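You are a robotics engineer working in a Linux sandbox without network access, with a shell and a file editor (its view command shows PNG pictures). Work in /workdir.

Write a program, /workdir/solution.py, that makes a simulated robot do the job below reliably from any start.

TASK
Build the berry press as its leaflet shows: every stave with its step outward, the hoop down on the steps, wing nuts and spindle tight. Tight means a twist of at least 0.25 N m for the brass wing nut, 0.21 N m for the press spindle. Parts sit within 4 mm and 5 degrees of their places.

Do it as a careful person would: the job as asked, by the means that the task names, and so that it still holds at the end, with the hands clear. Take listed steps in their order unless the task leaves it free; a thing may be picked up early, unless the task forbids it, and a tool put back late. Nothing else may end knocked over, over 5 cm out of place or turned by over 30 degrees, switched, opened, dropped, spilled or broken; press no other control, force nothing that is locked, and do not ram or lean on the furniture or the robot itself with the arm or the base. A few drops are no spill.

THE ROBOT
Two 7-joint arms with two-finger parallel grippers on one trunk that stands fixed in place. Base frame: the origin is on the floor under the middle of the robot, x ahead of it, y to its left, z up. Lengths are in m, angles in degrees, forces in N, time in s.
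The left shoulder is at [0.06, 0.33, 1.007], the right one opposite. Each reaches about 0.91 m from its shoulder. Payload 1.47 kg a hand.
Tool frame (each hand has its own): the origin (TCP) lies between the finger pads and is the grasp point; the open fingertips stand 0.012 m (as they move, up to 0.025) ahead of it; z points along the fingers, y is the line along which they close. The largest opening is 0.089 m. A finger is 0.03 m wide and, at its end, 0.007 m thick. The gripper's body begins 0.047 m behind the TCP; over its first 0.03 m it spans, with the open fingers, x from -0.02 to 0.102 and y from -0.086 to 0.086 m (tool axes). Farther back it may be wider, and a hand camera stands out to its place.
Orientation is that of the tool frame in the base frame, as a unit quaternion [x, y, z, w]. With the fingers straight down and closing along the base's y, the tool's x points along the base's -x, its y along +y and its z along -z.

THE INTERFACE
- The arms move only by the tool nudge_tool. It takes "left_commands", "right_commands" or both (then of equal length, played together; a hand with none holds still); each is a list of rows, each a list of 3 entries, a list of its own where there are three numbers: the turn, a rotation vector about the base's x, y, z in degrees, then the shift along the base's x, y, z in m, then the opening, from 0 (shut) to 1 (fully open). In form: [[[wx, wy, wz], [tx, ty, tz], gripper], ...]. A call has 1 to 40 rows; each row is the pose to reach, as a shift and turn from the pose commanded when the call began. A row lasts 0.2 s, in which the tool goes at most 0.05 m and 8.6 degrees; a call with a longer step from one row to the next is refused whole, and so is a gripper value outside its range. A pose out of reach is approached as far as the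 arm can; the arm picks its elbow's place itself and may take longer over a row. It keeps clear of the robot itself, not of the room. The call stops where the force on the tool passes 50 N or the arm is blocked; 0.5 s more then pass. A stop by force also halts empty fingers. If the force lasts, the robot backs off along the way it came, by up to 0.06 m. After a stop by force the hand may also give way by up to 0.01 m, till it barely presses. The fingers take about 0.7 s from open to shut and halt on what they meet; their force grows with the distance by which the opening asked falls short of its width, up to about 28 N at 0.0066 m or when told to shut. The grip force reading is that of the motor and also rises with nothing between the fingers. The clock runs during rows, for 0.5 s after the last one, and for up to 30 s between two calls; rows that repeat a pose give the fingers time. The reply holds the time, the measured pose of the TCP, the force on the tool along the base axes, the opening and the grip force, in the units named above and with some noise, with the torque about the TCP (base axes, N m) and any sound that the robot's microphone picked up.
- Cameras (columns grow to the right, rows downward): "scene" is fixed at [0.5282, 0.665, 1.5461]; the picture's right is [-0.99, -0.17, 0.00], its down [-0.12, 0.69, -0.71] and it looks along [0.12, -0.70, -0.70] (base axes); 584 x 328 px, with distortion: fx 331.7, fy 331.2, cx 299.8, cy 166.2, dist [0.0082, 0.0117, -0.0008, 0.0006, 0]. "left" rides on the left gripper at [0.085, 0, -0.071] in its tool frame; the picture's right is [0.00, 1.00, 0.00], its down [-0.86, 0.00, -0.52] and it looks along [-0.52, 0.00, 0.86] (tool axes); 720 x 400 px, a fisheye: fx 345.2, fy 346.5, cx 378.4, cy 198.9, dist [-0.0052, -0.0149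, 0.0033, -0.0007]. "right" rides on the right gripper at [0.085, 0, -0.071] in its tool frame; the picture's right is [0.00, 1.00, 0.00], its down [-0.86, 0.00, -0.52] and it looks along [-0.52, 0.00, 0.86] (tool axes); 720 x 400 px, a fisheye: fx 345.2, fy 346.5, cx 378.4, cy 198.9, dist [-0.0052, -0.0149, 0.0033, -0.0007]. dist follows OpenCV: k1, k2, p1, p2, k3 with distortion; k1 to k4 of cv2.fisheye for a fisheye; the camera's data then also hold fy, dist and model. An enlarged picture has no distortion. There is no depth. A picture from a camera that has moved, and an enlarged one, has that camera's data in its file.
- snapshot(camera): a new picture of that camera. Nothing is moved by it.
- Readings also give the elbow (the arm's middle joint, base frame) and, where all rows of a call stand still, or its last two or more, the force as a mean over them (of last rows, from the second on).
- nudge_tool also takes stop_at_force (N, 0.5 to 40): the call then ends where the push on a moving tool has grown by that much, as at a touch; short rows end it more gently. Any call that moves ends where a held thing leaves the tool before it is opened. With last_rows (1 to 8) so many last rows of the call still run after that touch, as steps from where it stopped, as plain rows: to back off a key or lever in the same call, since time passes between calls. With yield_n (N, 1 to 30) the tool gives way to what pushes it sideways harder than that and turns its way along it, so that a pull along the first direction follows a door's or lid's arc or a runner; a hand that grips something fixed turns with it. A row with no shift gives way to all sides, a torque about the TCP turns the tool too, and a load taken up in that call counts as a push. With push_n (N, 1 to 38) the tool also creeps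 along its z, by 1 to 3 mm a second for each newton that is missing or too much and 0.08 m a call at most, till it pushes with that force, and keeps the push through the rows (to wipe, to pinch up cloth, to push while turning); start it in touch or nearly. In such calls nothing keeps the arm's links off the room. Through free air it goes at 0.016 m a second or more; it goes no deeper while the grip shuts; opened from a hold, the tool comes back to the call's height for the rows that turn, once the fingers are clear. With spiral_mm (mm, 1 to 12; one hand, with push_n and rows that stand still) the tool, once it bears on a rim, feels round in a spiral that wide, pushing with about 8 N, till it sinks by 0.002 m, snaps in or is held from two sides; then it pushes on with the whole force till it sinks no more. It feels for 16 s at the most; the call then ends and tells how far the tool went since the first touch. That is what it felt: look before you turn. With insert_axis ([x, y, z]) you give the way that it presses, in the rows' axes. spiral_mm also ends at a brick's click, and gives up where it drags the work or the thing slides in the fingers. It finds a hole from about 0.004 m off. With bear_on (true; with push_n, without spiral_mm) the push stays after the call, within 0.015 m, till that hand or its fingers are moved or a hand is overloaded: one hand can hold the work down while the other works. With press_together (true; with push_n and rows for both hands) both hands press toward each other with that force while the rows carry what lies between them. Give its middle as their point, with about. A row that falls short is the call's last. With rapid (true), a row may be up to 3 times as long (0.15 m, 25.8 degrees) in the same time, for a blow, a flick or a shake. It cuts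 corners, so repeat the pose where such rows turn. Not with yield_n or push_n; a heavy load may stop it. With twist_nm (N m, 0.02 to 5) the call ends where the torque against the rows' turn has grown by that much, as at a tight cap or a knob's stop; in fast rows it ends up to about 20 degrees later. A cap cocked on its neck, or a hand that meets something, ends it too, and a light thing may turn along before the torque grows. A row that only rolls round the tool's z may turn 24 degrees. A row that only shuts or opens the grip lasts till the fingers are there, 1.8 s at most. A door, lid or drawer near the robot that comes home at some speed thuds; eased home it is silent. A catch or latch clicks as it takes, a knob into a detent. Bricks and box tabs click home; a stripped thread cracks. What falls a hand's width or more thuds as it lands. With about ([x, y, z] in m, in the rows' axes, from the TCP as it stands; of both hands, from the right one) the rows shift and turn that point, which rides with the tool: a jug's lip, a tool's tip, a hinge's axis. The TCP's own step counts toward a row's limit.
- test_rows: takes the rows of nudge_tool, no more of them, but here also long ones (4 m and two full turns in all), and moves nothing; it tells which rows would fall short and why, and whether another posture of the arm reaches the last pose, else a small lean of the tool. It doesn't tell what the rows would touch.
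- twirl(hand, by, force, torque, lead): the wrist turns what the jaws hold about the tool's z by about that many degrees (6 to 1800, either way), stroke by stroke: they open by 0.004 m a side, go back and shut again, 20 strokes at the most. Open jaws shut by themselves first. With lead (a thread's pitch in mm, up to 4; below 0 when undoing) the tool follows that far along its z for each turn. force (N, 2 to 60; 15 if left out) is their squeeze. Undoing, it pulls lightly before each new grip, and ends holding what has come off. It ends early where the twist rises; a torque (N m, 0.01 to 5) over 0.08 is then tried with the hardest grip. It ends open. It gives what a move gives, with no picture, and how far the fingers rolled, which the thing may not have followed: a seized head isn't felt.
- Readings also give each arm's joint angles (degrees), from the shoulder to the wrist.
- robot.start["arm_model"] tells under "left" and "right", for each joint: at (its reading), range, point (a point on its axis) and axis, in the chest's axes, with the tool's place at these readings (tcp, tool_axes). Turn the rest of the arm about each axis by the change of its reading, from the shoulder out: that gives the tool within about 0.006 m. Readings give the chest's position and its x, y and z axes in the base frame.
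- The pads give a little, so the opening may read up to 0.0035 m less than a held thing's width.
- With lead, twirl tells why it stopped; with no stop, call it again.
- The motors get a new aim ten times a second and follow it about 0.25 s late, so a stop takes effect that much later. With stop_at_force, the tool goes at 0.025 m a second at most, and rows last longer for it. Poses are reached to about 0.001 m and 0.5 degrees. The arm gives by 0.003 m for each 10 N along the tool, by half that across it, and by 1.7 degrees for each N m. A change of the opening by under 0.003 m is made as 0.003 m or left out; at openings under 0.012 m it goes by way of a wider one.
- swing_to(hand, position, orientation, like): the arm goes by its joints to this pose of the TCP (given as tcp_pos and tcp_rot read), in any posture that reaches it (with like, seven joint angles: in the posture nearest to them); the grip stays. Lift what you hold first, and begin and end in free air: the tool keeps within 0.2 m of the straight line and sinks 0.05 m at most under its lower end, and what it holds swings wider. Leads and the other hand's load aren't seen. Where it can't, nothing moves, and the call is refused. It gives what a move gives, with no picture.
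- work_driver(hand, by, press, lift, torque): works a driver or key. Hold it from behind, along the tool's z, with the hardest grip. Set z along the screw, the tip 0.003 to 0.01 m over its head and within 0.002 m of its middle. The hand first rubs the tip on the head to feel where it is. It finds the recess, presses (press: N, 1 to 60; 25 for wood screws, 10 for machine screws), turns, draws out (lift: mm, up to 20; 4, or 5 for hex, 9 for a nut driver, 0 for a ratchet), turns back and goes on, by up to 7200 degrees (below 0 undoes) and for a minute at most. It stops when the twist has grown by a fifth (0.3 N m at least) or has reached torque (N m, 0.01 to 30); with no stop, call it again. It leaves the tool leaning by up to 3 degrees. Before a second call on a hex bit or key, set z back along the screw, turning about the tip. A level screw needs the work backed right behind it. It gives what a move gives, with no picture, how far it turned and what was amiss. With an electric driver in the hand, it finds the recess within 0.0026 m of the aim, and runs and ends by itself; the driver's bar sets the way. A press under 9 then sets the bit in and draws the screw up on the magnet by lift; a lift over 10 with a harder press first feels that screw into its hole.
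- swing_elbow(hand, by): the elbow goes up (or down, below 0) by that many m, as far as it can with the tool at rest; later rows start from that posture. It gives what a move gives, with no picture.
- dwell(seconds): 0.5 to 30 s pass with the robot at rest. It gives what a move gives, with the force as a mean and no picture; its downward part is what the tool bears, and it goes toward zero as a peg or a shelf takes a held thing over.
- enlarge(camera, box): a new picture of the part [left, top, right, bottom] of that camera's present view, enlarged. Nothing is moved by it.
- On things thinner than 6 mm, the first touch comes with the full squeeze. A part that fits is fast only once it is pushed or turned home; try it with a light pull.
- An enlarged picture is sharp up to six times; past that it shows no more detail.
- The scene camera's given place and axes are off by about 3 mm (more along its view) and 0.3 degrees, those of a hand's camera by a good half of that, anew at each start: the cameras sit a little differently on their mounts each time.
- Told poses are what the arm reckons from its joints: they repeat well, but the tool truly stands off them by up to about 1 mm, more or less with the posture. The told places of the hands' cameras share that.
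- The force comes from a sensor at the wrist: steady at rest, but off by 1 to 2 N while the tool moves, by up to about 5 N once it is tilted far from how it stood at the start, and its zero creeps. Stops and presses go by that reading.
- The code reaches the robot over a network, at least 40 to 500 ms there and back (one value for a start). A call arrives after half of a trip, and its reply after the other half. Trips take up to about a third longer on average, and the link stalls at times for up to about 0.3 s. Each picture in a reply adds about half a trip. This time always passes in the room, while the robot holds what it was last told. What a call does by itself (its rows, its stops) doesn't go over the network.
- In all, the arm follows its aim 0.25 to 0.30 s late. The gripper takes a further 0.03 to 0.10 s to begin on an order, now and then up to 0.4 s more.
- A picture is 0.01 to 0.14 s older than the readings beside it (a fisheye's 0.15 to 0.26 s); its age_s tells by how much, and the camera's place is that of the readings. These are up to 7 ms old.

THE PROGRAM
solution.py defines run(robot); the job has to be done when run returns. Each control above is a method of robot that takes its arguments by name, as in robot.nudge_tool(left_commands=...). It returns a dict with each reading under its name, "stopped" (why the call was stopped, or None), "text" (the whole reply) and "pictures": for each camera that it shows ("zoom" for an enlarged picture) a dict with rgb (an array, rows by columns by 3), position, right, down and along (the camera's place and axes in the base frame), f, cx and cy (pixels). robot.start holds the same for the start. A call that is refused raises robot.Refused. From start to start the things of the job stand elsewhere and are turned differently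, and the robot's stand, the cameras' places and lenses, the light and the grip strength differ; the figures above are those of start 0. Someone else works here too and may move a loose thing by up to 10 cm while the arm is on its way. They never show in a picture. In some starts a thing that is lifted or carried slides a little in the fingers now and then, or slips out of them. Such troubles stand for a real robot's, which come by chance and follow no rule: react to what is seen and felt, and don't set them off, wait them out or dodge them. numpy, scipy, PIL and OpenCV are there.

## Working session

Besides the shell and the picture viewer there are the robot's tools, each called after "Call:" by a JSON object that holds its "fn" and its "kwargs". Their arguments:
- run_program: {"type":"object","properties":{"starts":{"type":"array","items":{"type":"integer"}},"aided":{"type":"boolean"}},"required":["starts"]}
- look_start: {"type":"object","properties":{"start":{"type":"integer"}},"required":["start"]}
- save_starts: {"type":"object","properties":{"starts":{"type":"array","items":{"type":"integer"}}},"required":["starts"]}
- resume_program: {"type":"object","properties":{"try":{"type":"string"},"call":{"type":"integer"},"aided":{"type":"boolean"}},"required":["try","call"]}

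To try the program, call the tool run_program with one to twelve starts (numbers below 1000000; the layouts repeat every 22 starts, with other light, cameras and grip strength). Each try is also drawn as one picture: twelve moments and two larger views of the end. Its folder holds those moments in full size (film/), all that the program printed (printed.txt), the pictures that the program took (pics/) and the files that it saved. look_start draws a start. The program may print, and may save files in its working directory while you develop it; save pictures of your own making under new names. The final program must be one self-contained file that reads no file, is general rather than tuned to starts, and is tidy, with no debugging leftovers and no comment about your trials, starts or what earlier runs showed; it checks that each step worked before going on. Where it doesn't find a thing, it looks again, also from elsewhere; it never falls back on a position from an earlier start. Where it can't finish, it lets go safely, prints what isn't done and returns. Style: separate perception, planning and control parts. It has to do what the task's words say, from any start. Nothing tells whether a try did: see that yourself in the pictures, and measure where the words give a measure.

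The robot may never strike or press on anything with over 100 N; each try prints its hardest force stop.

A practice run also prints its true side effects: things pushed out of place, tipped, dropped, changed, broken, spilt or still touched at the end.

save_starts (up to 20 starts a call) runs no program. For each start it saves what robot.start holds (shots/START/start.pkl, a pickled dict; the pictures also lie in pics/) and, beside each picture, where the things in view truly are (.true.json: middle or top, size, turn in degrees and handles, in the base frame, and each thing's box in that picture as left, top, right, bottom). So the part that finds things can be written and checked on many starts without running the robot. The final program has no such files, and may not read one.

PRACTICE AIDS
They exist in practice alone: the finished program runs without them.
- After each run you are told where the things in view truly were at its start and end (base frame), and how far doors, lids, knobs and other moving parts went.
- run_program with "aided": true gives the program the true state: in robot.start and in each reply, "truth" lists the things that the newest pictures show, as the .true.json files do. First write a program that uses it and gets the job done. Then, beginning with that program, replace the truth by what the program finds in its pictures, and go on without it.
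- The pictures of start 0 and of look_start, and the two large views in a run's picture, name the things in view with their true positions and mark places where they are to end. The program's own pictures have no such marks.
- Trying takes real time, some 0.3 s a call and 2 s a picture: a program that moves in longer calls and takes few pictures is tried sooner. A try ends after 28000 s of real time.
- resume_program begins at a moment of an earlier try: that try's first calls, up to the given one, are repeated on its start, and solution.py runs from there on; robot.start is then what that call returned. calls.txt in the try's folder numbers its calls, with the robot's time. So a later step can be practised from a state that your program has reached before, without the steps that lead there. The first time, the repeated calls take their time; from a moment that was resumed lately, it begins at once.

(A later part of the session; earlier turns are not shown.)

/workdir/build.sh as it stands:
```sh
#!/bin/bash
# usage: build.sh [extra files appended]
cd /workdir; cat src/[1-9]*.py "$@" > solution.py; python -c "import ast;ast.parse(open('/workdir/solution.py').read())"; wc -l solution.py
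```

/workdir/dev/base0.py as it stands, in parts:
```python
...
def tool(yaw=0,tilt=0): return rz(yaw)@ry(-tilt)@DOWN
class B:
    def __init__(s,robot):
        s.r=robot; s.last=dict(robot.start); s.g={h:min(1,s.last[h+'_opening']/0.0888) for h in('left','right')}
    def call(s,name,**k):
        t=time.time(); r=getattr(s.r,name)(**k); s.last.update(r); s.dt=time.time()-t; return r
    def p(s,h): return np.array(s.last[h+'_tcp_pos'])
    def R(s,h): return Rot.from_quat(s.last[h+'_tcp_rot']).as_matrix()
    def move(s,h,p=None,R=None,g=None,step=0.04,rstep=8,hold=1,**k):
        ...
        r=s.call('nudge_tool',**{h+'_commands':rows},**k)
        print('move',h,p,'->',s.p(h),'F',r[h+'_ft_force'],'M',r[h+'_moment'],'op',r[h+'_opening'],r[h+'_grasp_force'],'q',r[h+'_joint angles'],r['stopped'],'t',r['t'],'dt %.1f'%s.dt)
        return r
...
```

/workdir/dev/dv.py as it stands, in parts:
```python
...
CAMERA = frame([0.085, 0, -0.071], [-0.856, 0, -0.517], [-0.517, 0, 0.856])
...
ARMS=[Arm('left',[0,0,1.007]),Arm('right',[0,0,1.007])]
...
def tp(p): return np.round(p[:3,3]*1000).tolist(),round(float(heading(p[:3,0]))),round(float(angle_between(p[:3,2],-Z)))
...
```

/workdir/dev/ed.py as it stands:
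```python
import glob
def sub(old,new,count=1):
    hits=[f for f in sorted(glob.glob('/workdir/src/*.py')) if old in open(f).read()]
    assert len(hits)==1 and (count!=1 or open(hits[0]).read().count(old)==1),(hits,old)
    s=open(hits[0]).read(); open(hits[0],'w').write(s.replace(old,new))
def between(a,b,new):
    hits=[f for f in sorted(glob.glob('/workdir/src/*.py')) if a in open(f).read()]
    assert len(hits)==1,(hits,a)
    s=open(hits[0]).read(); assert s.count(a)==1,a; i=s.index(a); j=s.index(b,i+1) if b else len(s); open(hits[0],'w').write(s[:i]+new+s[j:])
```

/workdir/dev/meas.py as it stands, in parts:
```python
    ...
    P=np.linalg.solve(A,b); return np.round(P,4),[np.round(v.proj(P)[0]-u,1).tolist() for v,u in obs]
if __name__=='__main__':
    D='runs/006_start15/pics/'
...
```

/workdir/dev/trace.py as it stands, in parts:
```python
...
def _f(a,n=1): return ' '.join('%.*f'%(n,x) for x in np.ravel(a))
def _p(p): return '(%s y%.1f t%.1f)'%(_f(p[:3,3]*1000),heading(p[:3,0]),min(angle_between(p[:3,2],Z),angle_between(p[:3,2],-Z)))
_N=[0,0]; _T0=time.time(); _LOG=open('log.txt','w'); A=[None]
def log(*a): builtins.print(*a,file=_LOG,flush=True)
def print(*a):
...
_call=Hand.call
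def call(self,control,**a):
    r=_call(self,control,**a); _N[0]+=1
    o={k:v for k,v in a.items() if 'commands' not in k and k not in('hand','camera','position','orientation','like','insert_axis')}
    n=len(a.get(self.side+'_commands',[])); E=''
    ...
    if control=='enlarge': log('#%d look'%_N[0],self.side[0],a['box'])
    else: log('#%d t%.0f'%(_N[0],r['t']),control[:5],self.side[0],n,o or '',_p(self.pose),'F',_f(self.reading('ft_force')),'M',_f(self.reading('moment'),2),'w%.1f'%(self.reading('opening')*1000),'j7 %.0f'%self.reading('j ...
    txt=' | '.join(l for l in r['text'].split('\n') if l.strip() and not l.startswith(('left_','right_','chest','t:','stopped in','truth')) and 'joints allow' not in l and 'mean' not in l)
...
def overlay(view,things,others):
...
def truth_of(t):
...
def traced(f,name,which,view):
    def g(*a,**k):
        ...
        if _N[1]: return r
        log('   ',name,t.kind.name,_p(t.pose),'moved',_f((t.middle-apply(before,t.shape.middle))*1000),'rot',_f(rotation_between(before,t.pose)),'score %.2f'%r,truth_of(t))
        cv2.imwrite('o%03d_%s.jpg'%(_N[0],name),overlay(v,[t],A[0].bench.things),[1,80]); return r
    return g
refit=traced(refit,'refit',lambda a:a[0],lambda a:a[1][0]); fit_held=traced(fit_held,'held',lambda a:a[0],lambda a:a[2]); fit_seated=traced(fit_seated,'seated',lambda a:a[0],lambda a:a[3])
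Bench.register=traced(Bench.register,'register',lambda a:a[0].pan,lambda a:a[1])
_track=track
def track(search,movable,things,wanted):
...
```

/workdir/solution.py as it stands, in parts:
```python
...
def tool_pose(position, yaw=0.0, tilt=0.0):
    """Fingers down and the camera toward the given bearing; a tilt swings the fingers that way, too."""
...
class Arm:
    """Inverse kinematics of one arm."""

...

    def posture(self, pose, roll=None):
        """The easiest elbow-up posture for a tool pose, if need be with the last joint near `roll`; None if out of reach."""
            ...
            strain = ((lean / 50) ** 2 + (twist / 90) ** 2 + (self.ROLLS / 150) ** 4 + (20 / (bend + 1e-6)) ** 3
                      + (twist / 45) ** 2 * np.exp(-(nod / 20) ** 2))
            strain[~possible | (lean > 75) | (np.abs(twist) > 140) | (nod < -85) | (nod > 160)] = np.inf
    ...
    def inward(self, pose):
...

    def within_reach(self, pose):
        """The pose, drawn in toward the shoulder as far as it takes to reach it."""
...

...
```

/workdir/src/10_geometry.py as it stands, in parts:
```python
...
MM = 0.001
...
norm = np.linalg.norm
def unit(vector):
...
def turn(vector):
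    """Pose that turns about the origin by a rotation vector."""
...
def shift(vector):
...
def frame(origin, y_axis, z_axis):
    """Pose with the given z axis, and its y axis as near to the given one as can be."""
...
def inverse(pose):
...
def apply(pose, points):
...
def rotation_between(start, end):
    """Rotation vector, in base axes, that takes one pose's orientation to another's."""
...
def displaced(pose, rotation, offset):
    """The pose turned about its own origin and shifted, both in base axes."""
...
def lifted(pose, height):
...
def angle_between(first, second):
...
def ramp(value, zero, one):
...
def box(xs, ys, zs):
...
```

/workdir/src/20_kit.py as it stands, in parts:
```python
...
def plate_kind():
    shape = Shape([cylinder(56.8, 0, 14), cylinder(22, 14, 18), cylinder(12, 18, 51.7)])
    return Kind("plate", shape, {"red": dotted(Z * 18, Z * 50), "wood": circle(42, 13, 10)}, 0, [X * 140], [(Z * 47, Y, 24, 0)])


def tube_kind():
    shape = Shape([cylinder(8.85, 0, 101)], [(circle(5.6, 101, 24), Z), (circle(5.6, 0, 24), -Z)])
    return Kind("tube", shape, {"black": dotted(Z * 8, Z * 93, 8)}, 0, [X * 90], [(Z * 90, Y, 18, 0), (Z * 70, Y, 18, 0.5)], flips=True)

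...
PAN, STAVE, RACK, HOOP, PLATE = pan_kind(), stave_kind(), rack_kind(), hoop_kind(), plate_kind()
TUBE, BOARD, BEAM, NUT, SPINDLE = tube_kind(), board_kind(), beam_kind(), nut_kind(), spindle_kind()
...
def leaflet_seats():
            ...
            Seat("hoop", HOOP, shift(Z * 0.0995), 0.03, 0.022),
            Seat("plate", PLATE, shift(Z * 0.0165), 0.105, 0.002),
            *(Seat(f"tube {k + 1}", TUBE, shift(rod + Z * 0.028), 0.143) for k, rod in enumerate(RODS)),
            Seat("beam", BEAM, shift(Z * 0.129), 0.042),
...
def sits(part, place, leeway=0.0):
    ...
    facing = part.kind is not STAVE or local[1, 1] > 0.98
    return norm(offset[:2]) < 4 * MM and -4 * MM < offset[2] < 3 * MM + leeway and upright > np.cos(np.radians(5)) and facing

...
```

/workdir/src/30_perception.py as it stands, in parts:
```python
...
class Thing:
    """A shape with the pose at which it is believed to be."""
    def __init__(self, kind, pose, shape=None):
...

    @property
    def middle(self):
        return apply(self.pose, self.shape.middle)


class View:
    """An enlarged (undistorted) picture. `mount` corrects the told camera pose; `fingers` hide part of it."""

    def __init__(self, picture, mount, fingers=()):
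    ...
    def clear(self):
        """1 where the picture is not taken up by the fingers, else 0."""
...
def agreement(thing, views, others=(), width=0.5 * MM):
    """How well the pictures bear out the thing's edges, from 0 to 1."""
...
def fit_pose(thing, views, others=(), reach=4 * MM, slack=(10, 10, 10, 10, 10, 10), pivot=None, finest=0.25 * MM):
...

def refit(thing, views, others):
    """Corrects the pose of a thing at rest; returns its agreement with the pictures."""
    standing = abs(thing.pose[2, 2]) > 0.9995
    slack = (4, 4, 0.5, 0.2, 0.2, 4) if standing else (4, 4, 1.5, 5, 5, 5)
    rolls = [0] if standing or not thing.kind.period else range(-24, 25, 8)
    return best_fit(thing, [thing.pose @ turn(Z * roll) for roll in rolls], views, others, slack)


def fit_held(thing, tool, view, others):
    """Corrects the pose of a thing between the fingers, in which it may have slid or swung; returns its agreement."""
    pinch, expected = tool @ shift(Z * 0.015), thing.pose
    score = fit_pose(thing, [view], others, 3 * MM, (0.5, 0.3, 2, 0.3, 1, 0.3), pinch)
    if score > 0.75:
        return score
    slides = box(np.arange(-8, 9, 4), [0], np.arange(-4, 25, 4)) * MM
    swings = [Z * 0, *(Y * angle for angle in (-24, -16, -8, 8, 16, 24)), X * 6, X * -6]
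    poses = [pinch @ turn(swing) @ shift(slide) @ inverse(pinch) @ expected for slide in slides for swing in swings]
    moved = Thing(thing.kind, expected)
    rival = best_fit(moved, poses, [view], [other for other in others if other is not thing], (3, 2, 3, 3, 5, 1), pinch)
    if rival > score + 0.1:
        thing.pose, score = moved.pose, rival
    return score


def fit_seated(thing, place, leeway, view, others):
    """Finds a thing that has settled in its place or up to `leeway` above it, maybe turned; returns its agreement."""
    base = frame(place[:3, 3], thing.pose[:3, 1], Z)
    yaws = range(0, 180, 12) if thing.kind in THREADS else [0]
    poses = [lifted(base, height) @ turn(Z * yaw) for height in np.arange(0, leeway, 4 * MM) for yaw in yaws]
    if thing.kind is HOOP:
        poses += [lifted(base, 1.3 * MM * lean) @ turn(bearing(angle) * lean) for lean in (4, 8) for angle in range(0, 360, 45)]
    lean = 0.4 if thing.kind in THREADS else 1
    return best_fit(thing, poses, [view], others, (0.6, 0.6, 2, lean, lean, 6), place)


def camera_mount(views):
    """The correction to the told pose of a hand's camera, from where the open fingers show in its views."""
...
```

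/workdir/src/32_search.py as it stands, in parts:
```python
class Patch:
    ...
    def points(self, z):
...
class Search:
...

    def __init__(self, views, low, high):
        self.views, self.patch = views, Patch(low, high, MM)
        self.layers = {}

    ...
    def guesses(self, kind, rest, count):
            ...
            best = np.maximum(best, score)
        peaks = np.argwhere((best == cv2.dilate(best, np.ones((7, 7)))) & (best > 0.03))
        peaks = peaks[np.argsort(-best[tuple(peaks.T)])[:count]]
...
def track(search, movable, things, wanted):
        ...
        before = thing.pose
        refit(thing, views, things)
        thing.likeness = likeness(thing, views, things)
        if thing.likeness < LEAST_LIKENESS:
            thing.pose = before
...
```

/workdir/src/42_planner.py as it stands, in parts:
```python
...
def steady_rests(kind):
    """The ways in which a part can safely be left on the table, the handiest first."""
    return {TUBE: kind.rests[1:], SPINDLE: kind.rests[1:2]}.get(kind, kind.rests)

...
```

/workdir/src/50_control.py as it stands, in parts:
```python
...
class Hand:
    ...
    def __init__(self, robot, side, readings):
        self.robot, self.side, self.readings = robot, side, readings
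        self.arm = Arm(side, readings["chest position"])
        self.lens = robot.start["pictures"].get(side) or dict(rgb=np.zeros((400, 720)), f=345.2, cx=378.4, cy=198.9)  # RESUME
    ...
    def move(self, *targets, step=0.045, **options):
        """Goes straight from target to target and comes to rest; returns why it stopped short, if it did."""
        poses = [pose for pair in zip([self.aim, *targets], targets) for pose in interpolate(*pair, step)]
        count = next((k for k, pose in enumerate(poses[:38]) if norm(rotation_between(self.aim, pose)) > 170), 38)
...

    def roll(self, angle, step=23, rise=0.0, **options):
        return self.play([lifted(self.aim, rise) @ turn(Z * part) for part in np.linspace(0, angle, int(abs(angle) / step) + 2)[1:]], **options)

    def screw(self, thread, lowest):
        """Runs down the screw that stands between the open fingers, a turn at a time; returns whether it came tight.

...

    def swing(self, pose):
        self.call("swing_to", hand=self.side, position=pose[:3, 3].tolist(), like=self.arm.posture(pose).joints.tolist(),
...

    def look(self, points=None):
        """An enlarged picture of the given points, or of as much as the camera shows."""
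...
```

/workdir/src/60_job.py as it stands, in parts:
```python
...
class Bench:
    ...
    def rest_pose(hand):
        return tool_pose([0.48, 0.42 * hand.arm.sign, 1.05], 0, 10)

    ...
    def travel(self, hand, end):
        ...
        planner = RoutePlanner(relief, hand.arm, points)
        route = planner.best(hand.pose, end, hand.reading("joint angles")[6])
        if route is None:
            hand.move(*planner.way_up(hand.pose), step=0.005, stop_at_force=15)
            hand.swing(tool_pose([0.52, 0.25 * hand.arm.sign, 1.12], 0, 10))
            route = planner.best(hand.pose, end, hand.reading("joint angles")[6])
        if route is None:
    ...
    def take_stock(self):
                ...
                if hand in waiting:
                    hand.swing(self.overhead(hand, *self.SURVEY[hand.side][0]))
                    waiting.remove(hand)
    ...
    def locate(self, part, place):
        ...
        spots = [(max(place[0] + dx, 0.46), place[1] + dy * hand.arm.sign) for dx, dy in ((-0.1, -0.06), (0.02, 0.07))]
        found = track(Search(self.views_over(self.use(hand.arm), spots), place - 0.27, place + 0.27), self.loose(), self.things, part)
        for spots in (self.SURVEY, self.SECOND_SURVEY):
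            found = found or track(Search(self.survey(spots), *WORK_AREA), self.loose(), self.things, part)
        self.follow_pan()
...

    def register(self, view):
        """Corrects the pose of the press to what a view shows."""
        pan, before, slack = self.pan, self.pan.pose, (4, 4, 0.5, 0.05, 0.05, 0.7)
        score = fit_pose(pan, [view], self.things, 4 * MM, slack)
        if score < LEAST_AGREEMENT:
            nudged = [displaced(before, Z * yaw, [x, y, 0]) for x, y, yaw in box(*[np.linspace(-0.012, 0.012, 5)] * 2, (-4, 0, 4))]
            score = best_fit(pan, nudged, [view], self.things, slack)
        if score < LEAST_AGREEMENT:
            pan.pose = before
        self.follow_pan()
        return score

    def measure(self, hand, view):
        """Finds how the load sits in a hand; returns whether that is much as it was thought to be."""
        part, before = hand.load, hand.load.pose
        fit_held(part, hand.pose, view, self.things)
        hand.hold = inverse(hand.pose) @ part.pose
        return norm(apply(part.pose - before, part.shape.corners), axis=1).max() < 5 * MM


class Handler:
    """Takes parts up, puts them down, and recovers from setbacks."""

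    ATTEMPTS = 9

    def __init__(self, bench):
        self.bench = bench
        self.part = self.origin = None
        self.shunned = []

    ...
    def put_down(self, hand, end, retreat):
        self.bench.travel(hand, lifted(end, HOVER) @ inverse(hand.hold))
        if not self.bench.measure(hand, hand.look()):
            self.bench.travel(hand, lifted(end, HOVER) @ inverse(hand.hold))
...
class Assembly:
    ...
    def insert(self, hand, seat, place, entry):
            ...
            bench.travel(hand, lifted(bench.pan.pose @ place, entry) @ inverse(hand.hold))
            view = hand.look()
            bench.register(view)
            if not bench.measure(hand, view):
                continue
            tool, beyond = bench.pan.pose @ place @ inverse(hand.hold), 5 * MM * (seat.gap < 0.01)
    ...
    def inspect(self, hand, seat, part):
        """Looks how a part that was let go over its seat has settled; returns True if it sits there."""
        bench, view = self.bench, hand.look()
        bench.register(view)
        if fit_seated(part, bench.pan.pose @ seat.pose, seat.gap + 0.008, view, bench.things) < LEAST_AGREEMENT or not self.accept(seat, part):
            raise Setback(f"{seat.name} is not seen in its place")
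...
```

View /workdir/tmp/m.png

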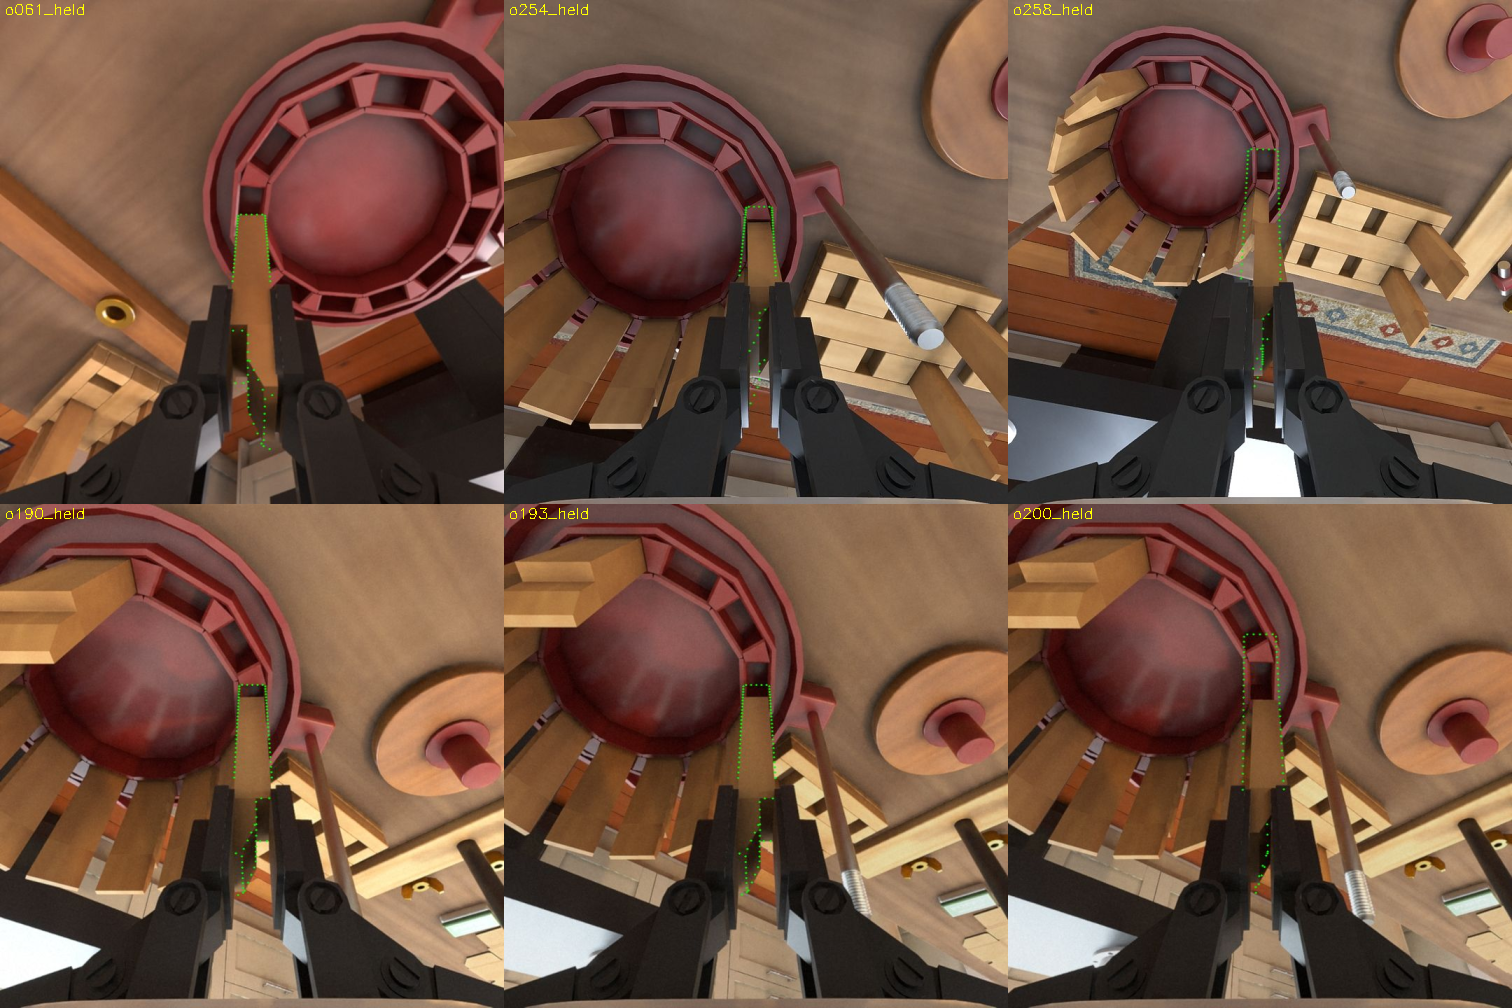

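```bash
cd /workdir && python - <<'E'
exec(open('dev/ed.py').read())
# kit
sub('[X * 140], [(Z * 47, Y, 24, 0)])','[X * 140],\n                [(Z * 34, Y, 24, 0), (Z * 46, Y, 24, 0.8)])')
sub("[(Z * 90, Y, 18, 0), (Z * 70, Y, 18, 0.5)]","[(Z * 72, Y, 18, 0), (Z * 88, Y, 18, 0.8)]")
sub('shift(Z * 0.0165), 0.105, 0.002)','shift(Z * 0.0165), 0.105, 0.012)')
sub('shift(rod + Z * 0.028), 0.143)','shift(rod + Z * 0.028), 0.143, 0.02)')
sub("-4 * MM < offset[2] < 3 * MM + leeway","-5 * MM < offset[2] < 3.5 * MM + leeway")
# perception
between("def refit(thing","def fit_seated",'''def refit(thing, views, others):
    """Corrects the pose of a thing at rest; returns its agreement with the pictures."""
    standing = abs(thing.pose[2, 2]) > 0.9995
    slack = (4, 4, 0.5, 0.2, 0.2, 4) if standing else (4, 4, 1.5, 5, 5, 5)
    rolls = np.arange(-3, 4) * (4 if standing else 8) if thing.kind.period else [0]
    return best_fit(thing, [thing.pose @ turn(Z * roll) for roll in rolls], views, others, slack)


def pinched(shape, hold):
    """A pose in the tool frame, shifted so that the pads meet the shape evenly, and the width between them."""
    x, y, z = apply(hold, shape.skin).T
    y = y[(np.abs(x) < 15 * MM) & (np.abs(z) < 24 * MM) & (np.abs(y) < 30 * MM)]
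    return (shift(-Y * (y.min() + y.max()) / 2) @ hold, np.ptp(y)) if len(y) else (hold, np.inf)


def fit_held(thing, tool, opening, views, others):
    """Corrects the pose of a thing between the fingers, in which it may have slid or swung; returns its agreement."""
    pads, hold = shift(Z * 0.015), inverse(tool) @ thing.pose
    score = fit_pose(thing, views, others, 3 * MM, (0.5, 0.3, 2, 0.3, 1, 0.3), tool @ pads)
    if min(agreement(thing, [view], others) for view in views) > 0.75:
        return score
    slides = [length * unit(-tool[2, :3] * [1, 0, 1]) + X * aside for length, aside, _ in box(range(-6, 34, 3), (-4, 0, 4), [0]) * MM]
    swings = [*(Y * angle for angle in (0, -30, -18, -10, -4, 4, 10, 18, 30)), X * 6, X * -6]
    holds = [pinched(thing.shape, pads @ turn(swing) @ shift(slide) @ inverse(pads) @ hold) for slide in slides for swing in swings]
    poses = [thing.pose, *(tool @ hold for hold, width in holds if abs(width - opening) < 6.5 * MM)]
    moved = Thing(thing.kind, thing.pose)
    rival = best_fit(moved, poses, views, [other for other in others if other is not thing], (3, 2, 3, 3, 5, 1), tool @ pads)
    if rival > score + 0.05:
        thing.pose, score = moved.pose, rival
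    return score


''')
sub("def fit_seated(thing, place, leeway, view, others)","def fit_seated(thing, place, leeway, views, others)")
sub("return best_fit(thing, poses, [view], others, (0.6","return best_fit(thing, poses, views, others, (0.6")
sub('''def camera_mount(views):''','''def align(view, landmark, others):
    """Corrects the pose of a view so that it shows a landmark where that is known to be; returns their agreement."""
    seen = Thing(landmark.kind, landmark.pose)
    poses = [shift(view.pose[:3, :3] @ offset) @ landmark.pose for offset in box((-3, 0, 3), (-3, 0, 3), [0]) * MM]
    score = best_fit(seen, poses, [view], [other for other in others if other is not landmark], (3, 3, 0.5, 0.1, 0.1, 0.2),
                     frame(landmark.middle, view.pose[:3, 1], view.pose[:3, 2]))
    view.pose = landmark.pose @ inverse(seen.pose) @ view.pose
    return score


def camera_mount(views):''')
sub('''    def __init__(self, views, low, high):
        self.views, self.patch = views, Patch(low, high, MM)
''','''    def __init__(self, views, low, high, ground=None):
        self.views, self.patch = views, Patch(np.maximum(low[:2], WORK_AREA[0]), high, MM)
        self.on_table = ground.inland[ground.PATCH.cells(self.patch.points(0)[::2, ::2])] > 0 if ground else True
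''')
sub("(best > 0.03))","(best > 0.03) & self.on_table)")
sub('''        refit(thing, views, things)
        thing.likeness = likeness(thing, views, things)
''','''        thing.likeness = max(2 * refit(thing, views, things) - 0.9, likeness(thing, views, things))
''')
sub("place - 0.27, place + 0.27), self.loose(), self.things, part)","place - 0.27, place + 0.27, self.ground)\n        found = track(search, self.loose(), self.things, part)")
sub("found = track(Search(self.views_over(","search = Search(self.views_over(")
sub("Search(self.survey(spots), *WORK_AREA)","Search(self.survey(spots), *WORK_AREA, self.ground)")
# arm
sub('''    """Inverse kinematics of one arm."""''','''    """The kinematics of one arm."""''')
sub('''    def posture(self, pose, roll=None):''','''    def pose(self, joints):
        """The tool pose at the given joint angles."""
        first, second, third, elbow, twist, nod, roll = (turn(Y * angle if k % 2 else -Z * self.sign * angle) for k, angle in enumerate(joints))
        wrist = shift(self.shoulder) @ first @ second @ third @ shift(self.UPPER) @ elbow @ shift(self.FORE)
        return wrist @ twist @ nod @ shift(self.HAND) @ roll @ turn(Z * 180)

    def posture(self, pose, roll=None):''')
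sub("+ (twist / 45) ** 2 * np.exp(-(nod / 20) ** 2))","+ (twist / 45) ** 2 * np.exp(-(nod / 20) ** 2) + 3 * ramp(nod, 25, 0))")
sub('''    def within_reach(self, pose):''','''    def reaches(self, pose):
        return bool(self.posture(pose) or self.posture(shift(self.inward(pose) * 4 * MM) @ pose))

    def within_reach(self, pose):''')
# control
sub('''    @property
    def gripper(self):''','''    @property
    def tangled(self):
        """Whether the shoulder, the elbow or the wrist has flipped over."""
        first, _, third, elbow, twist, _, _ = self.reading("joint angles")
        return max(abs(first), abs(third), abs(twist)) > 130 or elbow < Arm.STRAIGHT + 3

    @property
    def gripper(self):''')
sub('''        poses = [pose for pair in zip([self.aim, *targets], targets)''','''        if not self.arm.reaches(targets[-1]):
            raise Setback("the arm does not reach that far")
        poses = [pose for pair in zip([self.aim, *targets], targets)''')
between("    def roll(self","    def screw(",'''    def roll(self, angle, step=23, rise=0.0, **options):
        parts = np.linspace(0, angle, int(abs(angle) / step) + 2)[0 if rise else 1:]
        return self.play([lifted(self.aim, rise) @ turn(Z * part) for part in parts], **options)

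''')
between("    def swing(self","    def look(",'''    def swing(self, joints):
        pose = self.arm.pose(joints)
        self.call("swing_to", hand=self.side, position=pose[:3, 3].tolist(), like=[float(angle) for angle in joints],
                  orientation=Rotation.from_matrix(pose[:3, :3]).as_quat().tolist())
        self.aim = self.pose

    def untangle(self):
        """Takes the arm by its joints, with the fingers swung up and ahead on the way, to its usual posture."""
        for joints in np.linspace(self.reading("joint angles"), [0, 0, 0, 100, 0, 10, 0], 6)[1:]:
            self.swing(joints)
        self.swing([0, 5, 0, 85, 0, 75, 0])

''')
# job
sub('''        return tool_pose([0.48, 0.42 * hand.arm.sign, 1.05], 0, 10)''','''        """Tool pose out of the other hand's way, with the camera turned toward the middle of the table."""
        return displaced(tool_pose([0.5, 0.42 * hand.arm.sign, 1.06], 0, 25), -X * 30 * hand.arm.sign, 0)''')
sub('''        route = planner.best(hand.pose, end, hand.reading("joint angles")[6])
        if route is None:
            hand.move(*planner.way_up(hand.pose), step=0.005, stop_at_force=15)
            hand.swing(tool_pose([0.52, 0.25 * hand.arm.sign, 1.12], 0, 10))
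''','''        route = None if hand.tangled else planner.best(hand.pose, end, hand.reading("joint angles")[6])
        if route is None:
            hand.move(*planner.way_up(hand.pose), step=0.005, stop_at_force=15)
            hand.untangle()
''')
sub("hand.swing(self.overhead(hand, *self.SURVEY[hand.side][0]))","hand.swing(hand.arm.posture(self.overhead(hand, *self.SURVEY[hand.side][0])).joints)")
between("    def register(self, view):","class Handler:",'''    def register(self, view):
        """Corrects the pose of the press to what a view shows; returns their agreement."""
        pan, before, slack = self.pan, self.pan.pose, (4, 4, 0.5, 0.05, 0.05, 0.7)
        score = fit_pose(pan, [view], self.things, 4 * MM, slack)
        if score < 0.75:
            nudged = [displaced(before, Z * yaw, [x, y, 0]) for x, y, yaw in box(*[np.linspace(-0.012, 0.012, 5)] * 2, (-5, 0, 5))]
            score = best_fit(pan, [pan.pose, *nudged], [view], self.things, slack)
        if score < LEAST_AGREEMENT:
            pan.pose = before
        self.follow_pan()
        return score

    def watch(self, hand):
        """Views of the press from the hand that works at it and, from the side, from the other one."""
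        view, other = hand.look(), self.hands[hand is self.hands[0]]
        self.register(view)
        side = other.look(np.vstack([apply(self.pan.pose, PAN.shape.corners), hand.pose[:3, 3]]))
        side.fingers.append(hand.gripper)
        return [view, side] if align(side, self.pan, self.things) > LEAST_AGREEMENT else [view]

    def measure(self, hand, views):
        """Finds how the load sits in a hand; returns whether that is much as it was thought to be."""
        part, before = hand.load, hand.load.pose
        fit_held(part, hand.pose, hand.opening, views, self.things)
        hand.hold = inverse(hand.pose) @ part.pose
        return norm(apply(part.pose - before, part.shape.corners), axis=1).max() < 5 * MM


''')
sub("self.bench.measure(hand, hand.look())","self.bench.measure(hand, [hand.look()])")
sub('''            view = hand.look()
            bench.register(view)
            if not bench.measure(hand, view):
''','''            if not bench.measure(hand, bench.watch(hand)):
''')
sub('''        bench, view = self.bench, hand.look()
        bench.register(view)
        if fit_seated(part, bench.pan.pose @ seat.pose, seat.gap + 0.008, view, bench.things)''','''        bench, views = self.bench, self.bench.watch(hand)
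        if fit_seated(part, bench.pan.pose @ seat.pose, seat.gap + 0.008, views, bench.things)''')
sub("{TUBE: kind.rests[1:], SPINDLE","{TUBE: kind.rests[::-1], SPINDLE")
p='dev/trace.py'; s=open(p).read()
s=s.replace("lambda a:a[1][0]); fit_held=traced(fit_held,'held',lambda a:a[0],lambda a:a[2])","lambda a:a[1]); fit_held=traced(fit_held,'held',lambda a:a[0],lambda a:a[3])")
s=s.replace("lambda a:a[0].pan,lambda a:a[1])","""lambda a:a[0].pan,lambda a:[a[1]])
_align=align
def align(v,t,o):
    b=v.pose; r=_align(v,t,o); log('    align pan moved',_f((apply(b@inverse(v.pose),t.middle)-t.middle)*1000),'rot',_f(rotation_between(v.pose,b),2),'score %.2f'%r); return r""")
s=s.replace("overlay(v,[t],A[0].bench.things)","np.hstack([overlay(w,[t]+[A[0].bench.pan]*(k>0),A[0].bench.things) for k,w in enumerate(v)])")
s=s.replace("'score %.2f'%r,truth_of(t))","'score %.2f'%r,_f([agreement(t,[w],A[0].bench.things) for w in v],2)*(len(v)>1),truth_of(t))")
s=s.replace("""'j7 %.0f'%self.reading('joint angles')[6],E""","""'j7 %.0f'%self.reading('joint angles')[6],E+(' TANGLED '+_f(self.reading('joint angles'),0))*bool(self.tangled)""")
s=s.replace("    r=_call(self,control,**a); _N[0]+=1\n","    old=self.readings.get('truth'); r=_call(self,control,**a); _N[0]+=1\n    if control=='enlarge' and _N[2]: self.readings['truth']=(old or [])+(r.get('truth') or [])\n    _N[2]=control=='enlarge'\n").replace("_N=[0,0]","_N=[0,0,0]")
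open(p,'w').write(s)
E
cat > dev/sum.py <<'E'
import sys,re,glob,os
V=int(os.environ.get('V',0))
for d in sorted(sum((glob.glob(f'/workdir/runs/{a}*') for a in sys.argv[1].split(',')),[])):
    print('=====',d.split('/')[-1],end=' '); out=[]; odd=False; lines=0; last=''; tw=[]
    for l in open(d+'/log.txt'):
        l=l.rstrip(); m=re.search(r'\(([-\d. ]+) y.*M (\S+) (\S+) (\S+) w(\S+) j7 (\S+)',l)
        if l[:1]=='#': n=l.split(' ')[0]
        if l.startswith('== SAVE'):
            if odd or V: print('\n'+re.sub(' +real.*','',l[8:]).replace('install ',''),'|',' '.join(out)[:900],end=' ')
            if 'tighten' in l: print('{%d turns %s}'%(sum(o[0]=='z' for o in out),' '.join(tw[-3:])),end=' ')
            out=[]; odd=False; last=l; tw=[]
        elif l.startswith('!!'): out.append('\n   '+l[3:140].replace('PRINT ','').replace('Setback: ','')); odd=True
        elif 'twist_nm' in l: out.append('z%s%s'%(m[1].split()[2],'*' if 'torque' in l else ''))
        elif m and re.match(r'#\d+ t\d+ nudge . 1 ',l): tw.append(m[4].replace('0.','.'))
        elif 'spiral_mm' in l: out.append(n+'SPIRAL'+('+' if 'sank' in l else '-')); odd=True
        elif 'TANGLED' in l: out.append(n+'TANGLED'); odd=True
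        elif 'TRACK' in l: out.append('\n'+l); odd|='pan *' not in l
        elif 'score' in l:
            s=float(re.search(r'score (\S+)',l)[1]); mv=max(abs(float(x)) for x in re.search(r'moved (.*) rot',l)[1].split()); k=l.split()[0]
            o=s<.62 or mv>3 and k not in('seated','align'); odd|=o
            if o or V or k not in('align','register'): out.append('%s%.2f'%(k[:3],s)+('(%.0fmm)'%mv if mv>3 else ''))
        elif 'TEXT' in l and 'since the first' not in l: out.append(n+'['+l[8:].replace('approached as far as the arm can: ','')[:70]+']'); odd=True
        elif m and re.search('passed|blocked|force on the tool (is|was)',l): out.append(n+l[-46:]); odd=True
        elif not l.startswith(('#',' ','FOUND')) or l.startswith('  File'): out.append('\n'+l[:150]); odd=True
    print(' '.join(out)[-1500:],last[last.find('real'):])
E
cat > tmp/a.py <<'E'
exec(open('dev/dv.py').read())
for a in ARMS:
    r=displaced(tool_pose([0.5, 0.42 * a.sign, 1.06], 0, 25), -X * 30 * a.sign, 0); q=a.posture(r); print(q.joints.round(),q.strain,norm(a.pose(q.joints)-r))
    for P in ([.6,.05,.74],[.6,.05,1.05],[.6,-.05,.9],[.5,.18,.9],[.72,-.1,.9]):
        l=apply(inverse(r@CAMERA),np.array([P])); print(P,(np.array([378,199])+unit(l[:,:2])*345*np.arccos(unit(l)[:,2:])).round(),end=' ')
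    print(tp(a.pose([0,5,0,85,0,75,0])))
a=ARMS[1]
for q in ([-175,-51,126,47,-141,-95,168],[20,72,4,-3,0,133,7]):
    print([tp(a.pose(j)) for j in np.linspace(q,[0,0,0,100,0,10,0],6)])
E
OMP_NUM_THREADS=1 python tmp/a.py; ./build.sh dev/trace.py
```

```text
[  1. -18. -25. 127.  33.  60. -32.] 0.18247559347757292 3.77332179865346e-05
[0.6, 0.05, 0.74] [[474. 131.]] [0.6, 0.05, 1.05] [[661. 123.]] [0.6, -0.05, 0.9] [[587. 133.]] [0.5, 0.18, 0.9] [[495. 207.]] [0.72, -0.1, 0.9] [[595.  67.]] ([618.0, 330.0, 1153.0], 0, 15)
[  1. -18. -25. 127.  33.  60. -32.] 0.1824755934775728 3.7733217986423874e-05
[0.6, 0.05, 0.74] [[245. 136.]] [0.6, 0.05, 1.05] [[ 80. 133.]] [0.6, -0.05, 0.9] [[200. 126.]] [0.5, 0.18, 0.9] [[143. 193.]] [0.72, -0.1, 0.9] [[225.  32.]] ([618.0, -330.0, 1153.0], 0, 15)
[([558.0, -446.0, 1012.0], -19, 0), ([653.0, -222.0, 1156.0], 28, 42), ([607.0, -72.0, 1410.0], 111, 86), ([530.0, -150.0, 1617.0], 160, 119), ([604.0, -325.0, 1578.0], 175, 109), ([721.0, -330.0, 1304.0], 0, 70)]
[([586.0, -124.0, 986.0], 15, 22), ([677.0, -134.0, 1031.0], 12, 4), ([743.0, -165.0, 1094.0], 9, 15), ([775.0, -214.0, 1165.0], 6, 33), ([769.0, -272.0, 1239.0], 2, 52), ([721.0, -330.0, 1304.0], 0, 70)]
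2052 solution.py
```

```bash
cd /workdir && cat > dev/dry.py <<'E'
"""planner-only dry run: python dev/dry.py LAYOUT..."""
import glob,sys,pickle,time,traceback,os
for f in sorted(glob.glob('/workdir/src/[1-9]*.py')): exec(compile(open(f).read(),f,'exec'))
KINDS={k.name:k for k in (PAN,STAVE,RACK,HOOP,PLATE,TUBE,BOARD,BEAM,NUT,SPINDLE)}
def tilt(p): return round(angle_between(p[:3,2],-Z))
OUT=[]
def print(*a): OUT.append('\n  !!'+' '.join(map(str,a))[:90])
def put(h,p,q=None):
    r=h.readings; r[h.side+'_tcp_pos']=p[:3,3]; r[h.side+'_tcp_rot']=Rotation.from_matrix(p[:3,:3]).as_quat(); h.aim=p
    if q is not None: r[h.side+'_joint angles']=q
    if h.load: h.load.pose=p@h.hold
def play(h,poses,**o):
    for p in poses:
        q=h.arm.posture(p,h.reading('joint angles')[6]); put(h,p,q and q.joints)
        if q is None: OUT.append('UNREACH')
    h.readings[h.side+'_opening']=h.width or W[0]
W=[0]; Hand.play=play; Hand.look=lambda *a:None; Hand.swing=lambda h,q:(put(h,h.arm.pose(q),q),OUT.append('swing'))
_feel=Hand.feel; Hand.feel=lambda h,t,f,beyond=0:_feel(h,t,f)
refit=lambda *a:1; Bench.watch=lambda *a:None; Bench.measure=lambda *a:True
def fit_seated(t,place,*a): t.pose=frame(place[:3,3],t.pose[:3,1],Z); return 1
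Hand.screw=lambda *a:True
def locate(b,part,place):
    hand=min((h for h in b.hands if not h.load),key=lambda h:norm(place-h.arm.shoulder)); b.views_over(b.use(hand.arm),[(max(place[0],.46),place[1])])
Bench.locate=locate
_g=Handler.grasp
def grasp(s,part,t):
    W[0]=t.grasp.width; own=hand_points(t.grasp.width,t.grasp.opening); R=s.bench.relief(part)
    if part.kind is not STAVE or t.cost>4: OUT.append('%s:%s%.1f/%d>%d/r%d,%d%s'%(part.kind.name[:3],'LR'[t.arm.sign<0],t.cost,tilt(t.start@t.grasp.tool),tilt(t.end@t.grasp.tool),*(R.clearance(apply(p@t.grasp.tool,own)) for p in(t.start,t.end)),'/w%d'%(t.grasp.width*1000)*(t.grasp.width!=part.kind.grips[0][2])))
    return _g(s,part,t)
Handler.grasp=grasp
class R: Refused=KeyError
def dry(L,edit=None,first=0):
    R.start={'chest position':[0,0,1.007],'pictures':{'left':1,'right':1}}
    for s in('left','right'): R.start.update({s+'_tcp_pos':[0,0,0],s+'_tcp_rot':[0,0,0,1],s+'_opening':.0888,s+'_ft_force':[0,0,0]})
    A=Assembly(R); b=A.bench; th,inl,h=pickle.load(open(f'/workdir/tmp/W_{L:02d}.pkl','rb')); b.ground=Ground.__new__(Ground); b.ground.inland,b.ground.heights=inl,h
    b.things=[Thing(KINDS[n],p) for n,p in th]; b.take_stock=lambda:None
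    for h in b.hands: p=b.rest_pose(h); put(h,p,h.arm.posture(p).joints)
    if edit: edit(A)
    t0=time.process_time(); OUT.clear()
    try: A.build(); A.withdraw()
    except (Setback,Impasse) as e: print('FAILED',e,A.seats[0].name)
    except Exception: traceback.print_exc()
    sys.stdout.write('L%d %ds %s\n'%(L,time.process_time()-t0,' '.join(k for k,_ in itertools.groupby(OUT)))); sys.stdout.flush()
    return A
if __name__=='__main__' and 'dry' in sys.argv[0]:
    for L in sys.argv[1:]: dry(int(L))
E
export OMP_NUM_THREADS=1; python dev/dry.py 0 1 2 3 4 5 6 7 & python dev/dry.py 8 9 10 11 13 14 17 18; wait
```

```text
L8 62s bea:L0.6/0>0/r20,20 pan:R7.1/30>30/r20,20 hoo:L2.3/0>0/r20,5 pla:R3.0/7>8/r20,5 tub:R1.8/15>15/r20,5 tub:R1.9/15>15/r20,5 bea:L0.8/8>7/r20,20 win:R1.7/8>8/r20,5 win:R2.7/7>8/r12,12/w45 spi:R8.4/22>75/r20,8/w13
L9 69s bea:L1.0/0>0/r12,12 pan:R2.9/7>7/r20,20 sta:L6.5/8>8/r20,1 hoo:L2.3/0>0/r20,5 pla:R3.1/7>8/r20,5 tub:R1.6/0>0/r20,5 tub:R1.7/8>8/r20,5 bea:L0.7/8>8/r20,20 win:R3.6/0>0/r8,12/w45 win:R2.7/0>0/r12,5 
  !!Setback: there is no way to take the spindle. 
  !!FAILED there is no way to take the spindle spindle
L10 64s bea:L0.6/0>0/r20,20 pan:R1.9/0>0/r20,20 sta:L4.2/0>0/r5,2 sta:L6.7/8>7/r20,1 hoo:L2.4/0>0/r20,5 pla:R3.0/8>7/r20,5 tub:R1.6/0>0/r20,5 tub:R1.7/0>0/r20,5 bea:L0.7/8>7/r20,20 win:R2.5/0>0/r12,12/w45 win:R7.2/38>37/r5,12/w45 spi:R6.2/16>75/r12,8/w13
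L0 201s bea:L0.6/0>0/r20,20 pan:R2.1/8>8/r20,20 
  !!FAILED a step did not come off stave 12
L11 51s bea:L0.6/0>0/r20,20 pan:R7.0/30>30/r20,20 sta:L4.7/8>7/r3,3 hoo:L2.4/0>0/r20,5 pla:R3.0/7>8/r20,5 tub:R1.7/8>8/r20,5 tub:R1.7/7>8/r20,5 bea:L0.6/0>0/r20,20 win:R2.5/7>8/r20,5 spi:R13.4/21>98/r8,8/w13
L13 62s bea:L1.1/0>0/r12,12 pan:R7.0/30>30/r20,20 hoo:L2.3/0>0/r20,5 pla:R3.1/7>8/r20,5 tub:R1.7/7>8/r20,5 tub:R1.8/7>8/r20,5 bea:L0.6/0>0/r20,20 win:R2.5/0>0/r20,5 win:R3.2/7>7/r8,12/w45 spi:R15.4/42>45/r1,8/w13
L14 69s bea:L0.6/0>0/r20,20 pan:R5.6/30>30/r20,20 hoo:L2.4/0>0/r20,5 pla:R5.3/23>22/r20,3 tub:R1.6/0>0/r20,5 tub:R1.7/7>7/r20,5 bea:L0.7/8>8/r20,20 win:R2.4/8>7/r20,5 win:R2.4/0>0/r20,5 spi:R6.5/20>67/r20,5/w13
L17 61s bea:L0.6/0>0/r20,20 pan:R7.1/30>30/r20,20 hoo:L5.0/30>30/r20,3 pla:R3.9/8>7/r20,3 tub:R1.7/7>7/r20,5 bea:L1.1/0>0/r8,20 win:R3.7/0>0/r8,5 win:R3.4/8>7/r5,12/w45 spi:L6.6/40>45/r20,5/w13
L1 296s bea:L0.6/0>0/r20,20 pan:R7.4/30>30/r20,12 hoo:L2.4/0>0/r20,5 pla:R3.0/7>8/r20,5 tub:R1.7/0>0/r20,5 tub:R1.6/0>0/r20,5 bea:L1.2/8>7/r8,20 win:R2.6/0>0/r12,12/w45 
  !!Setback: there is no way to take the wing nut. 
  !!FAILED there is no way to take the wing nut wing nut 2
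L18 60s bea:L0.6/0>0/r20,20 pan:R7.2/30>30/r20,20 hoo:L2.3/0>0/r20,5 pla:R3.1/7>7/r20,5 tub:R2.0/7>7/r20,5 tub:R2.1/8>7/r20,5 bea:L0.6/0>0/r20,20 win:L3.3/0>0/r5,12/w45 win:R2.5/0>0/r20,5 spi:R4.6/20>67/r20,8/w13
L2 54s bea:L0.6/0>0/r20,20 pan:R7.2/30>30/r20,20 hoo:L2.4/0>0/r20,5 pla:R3.2/8>8/r20,5 tub:R1.7/7>7/r20,5 tub:R1.8/15>15/r20,5 bea:L0.7/0>0/r20,20 win:R4.1/15>15/r8,12/w45 win:R2.5/7>8/r20,12/w45 spi:R9.1/6>83/r20,8/w13
Still running in the background as job /tmp/bash_jobs.1000/69fd2a908ecd (pid 9537).
```

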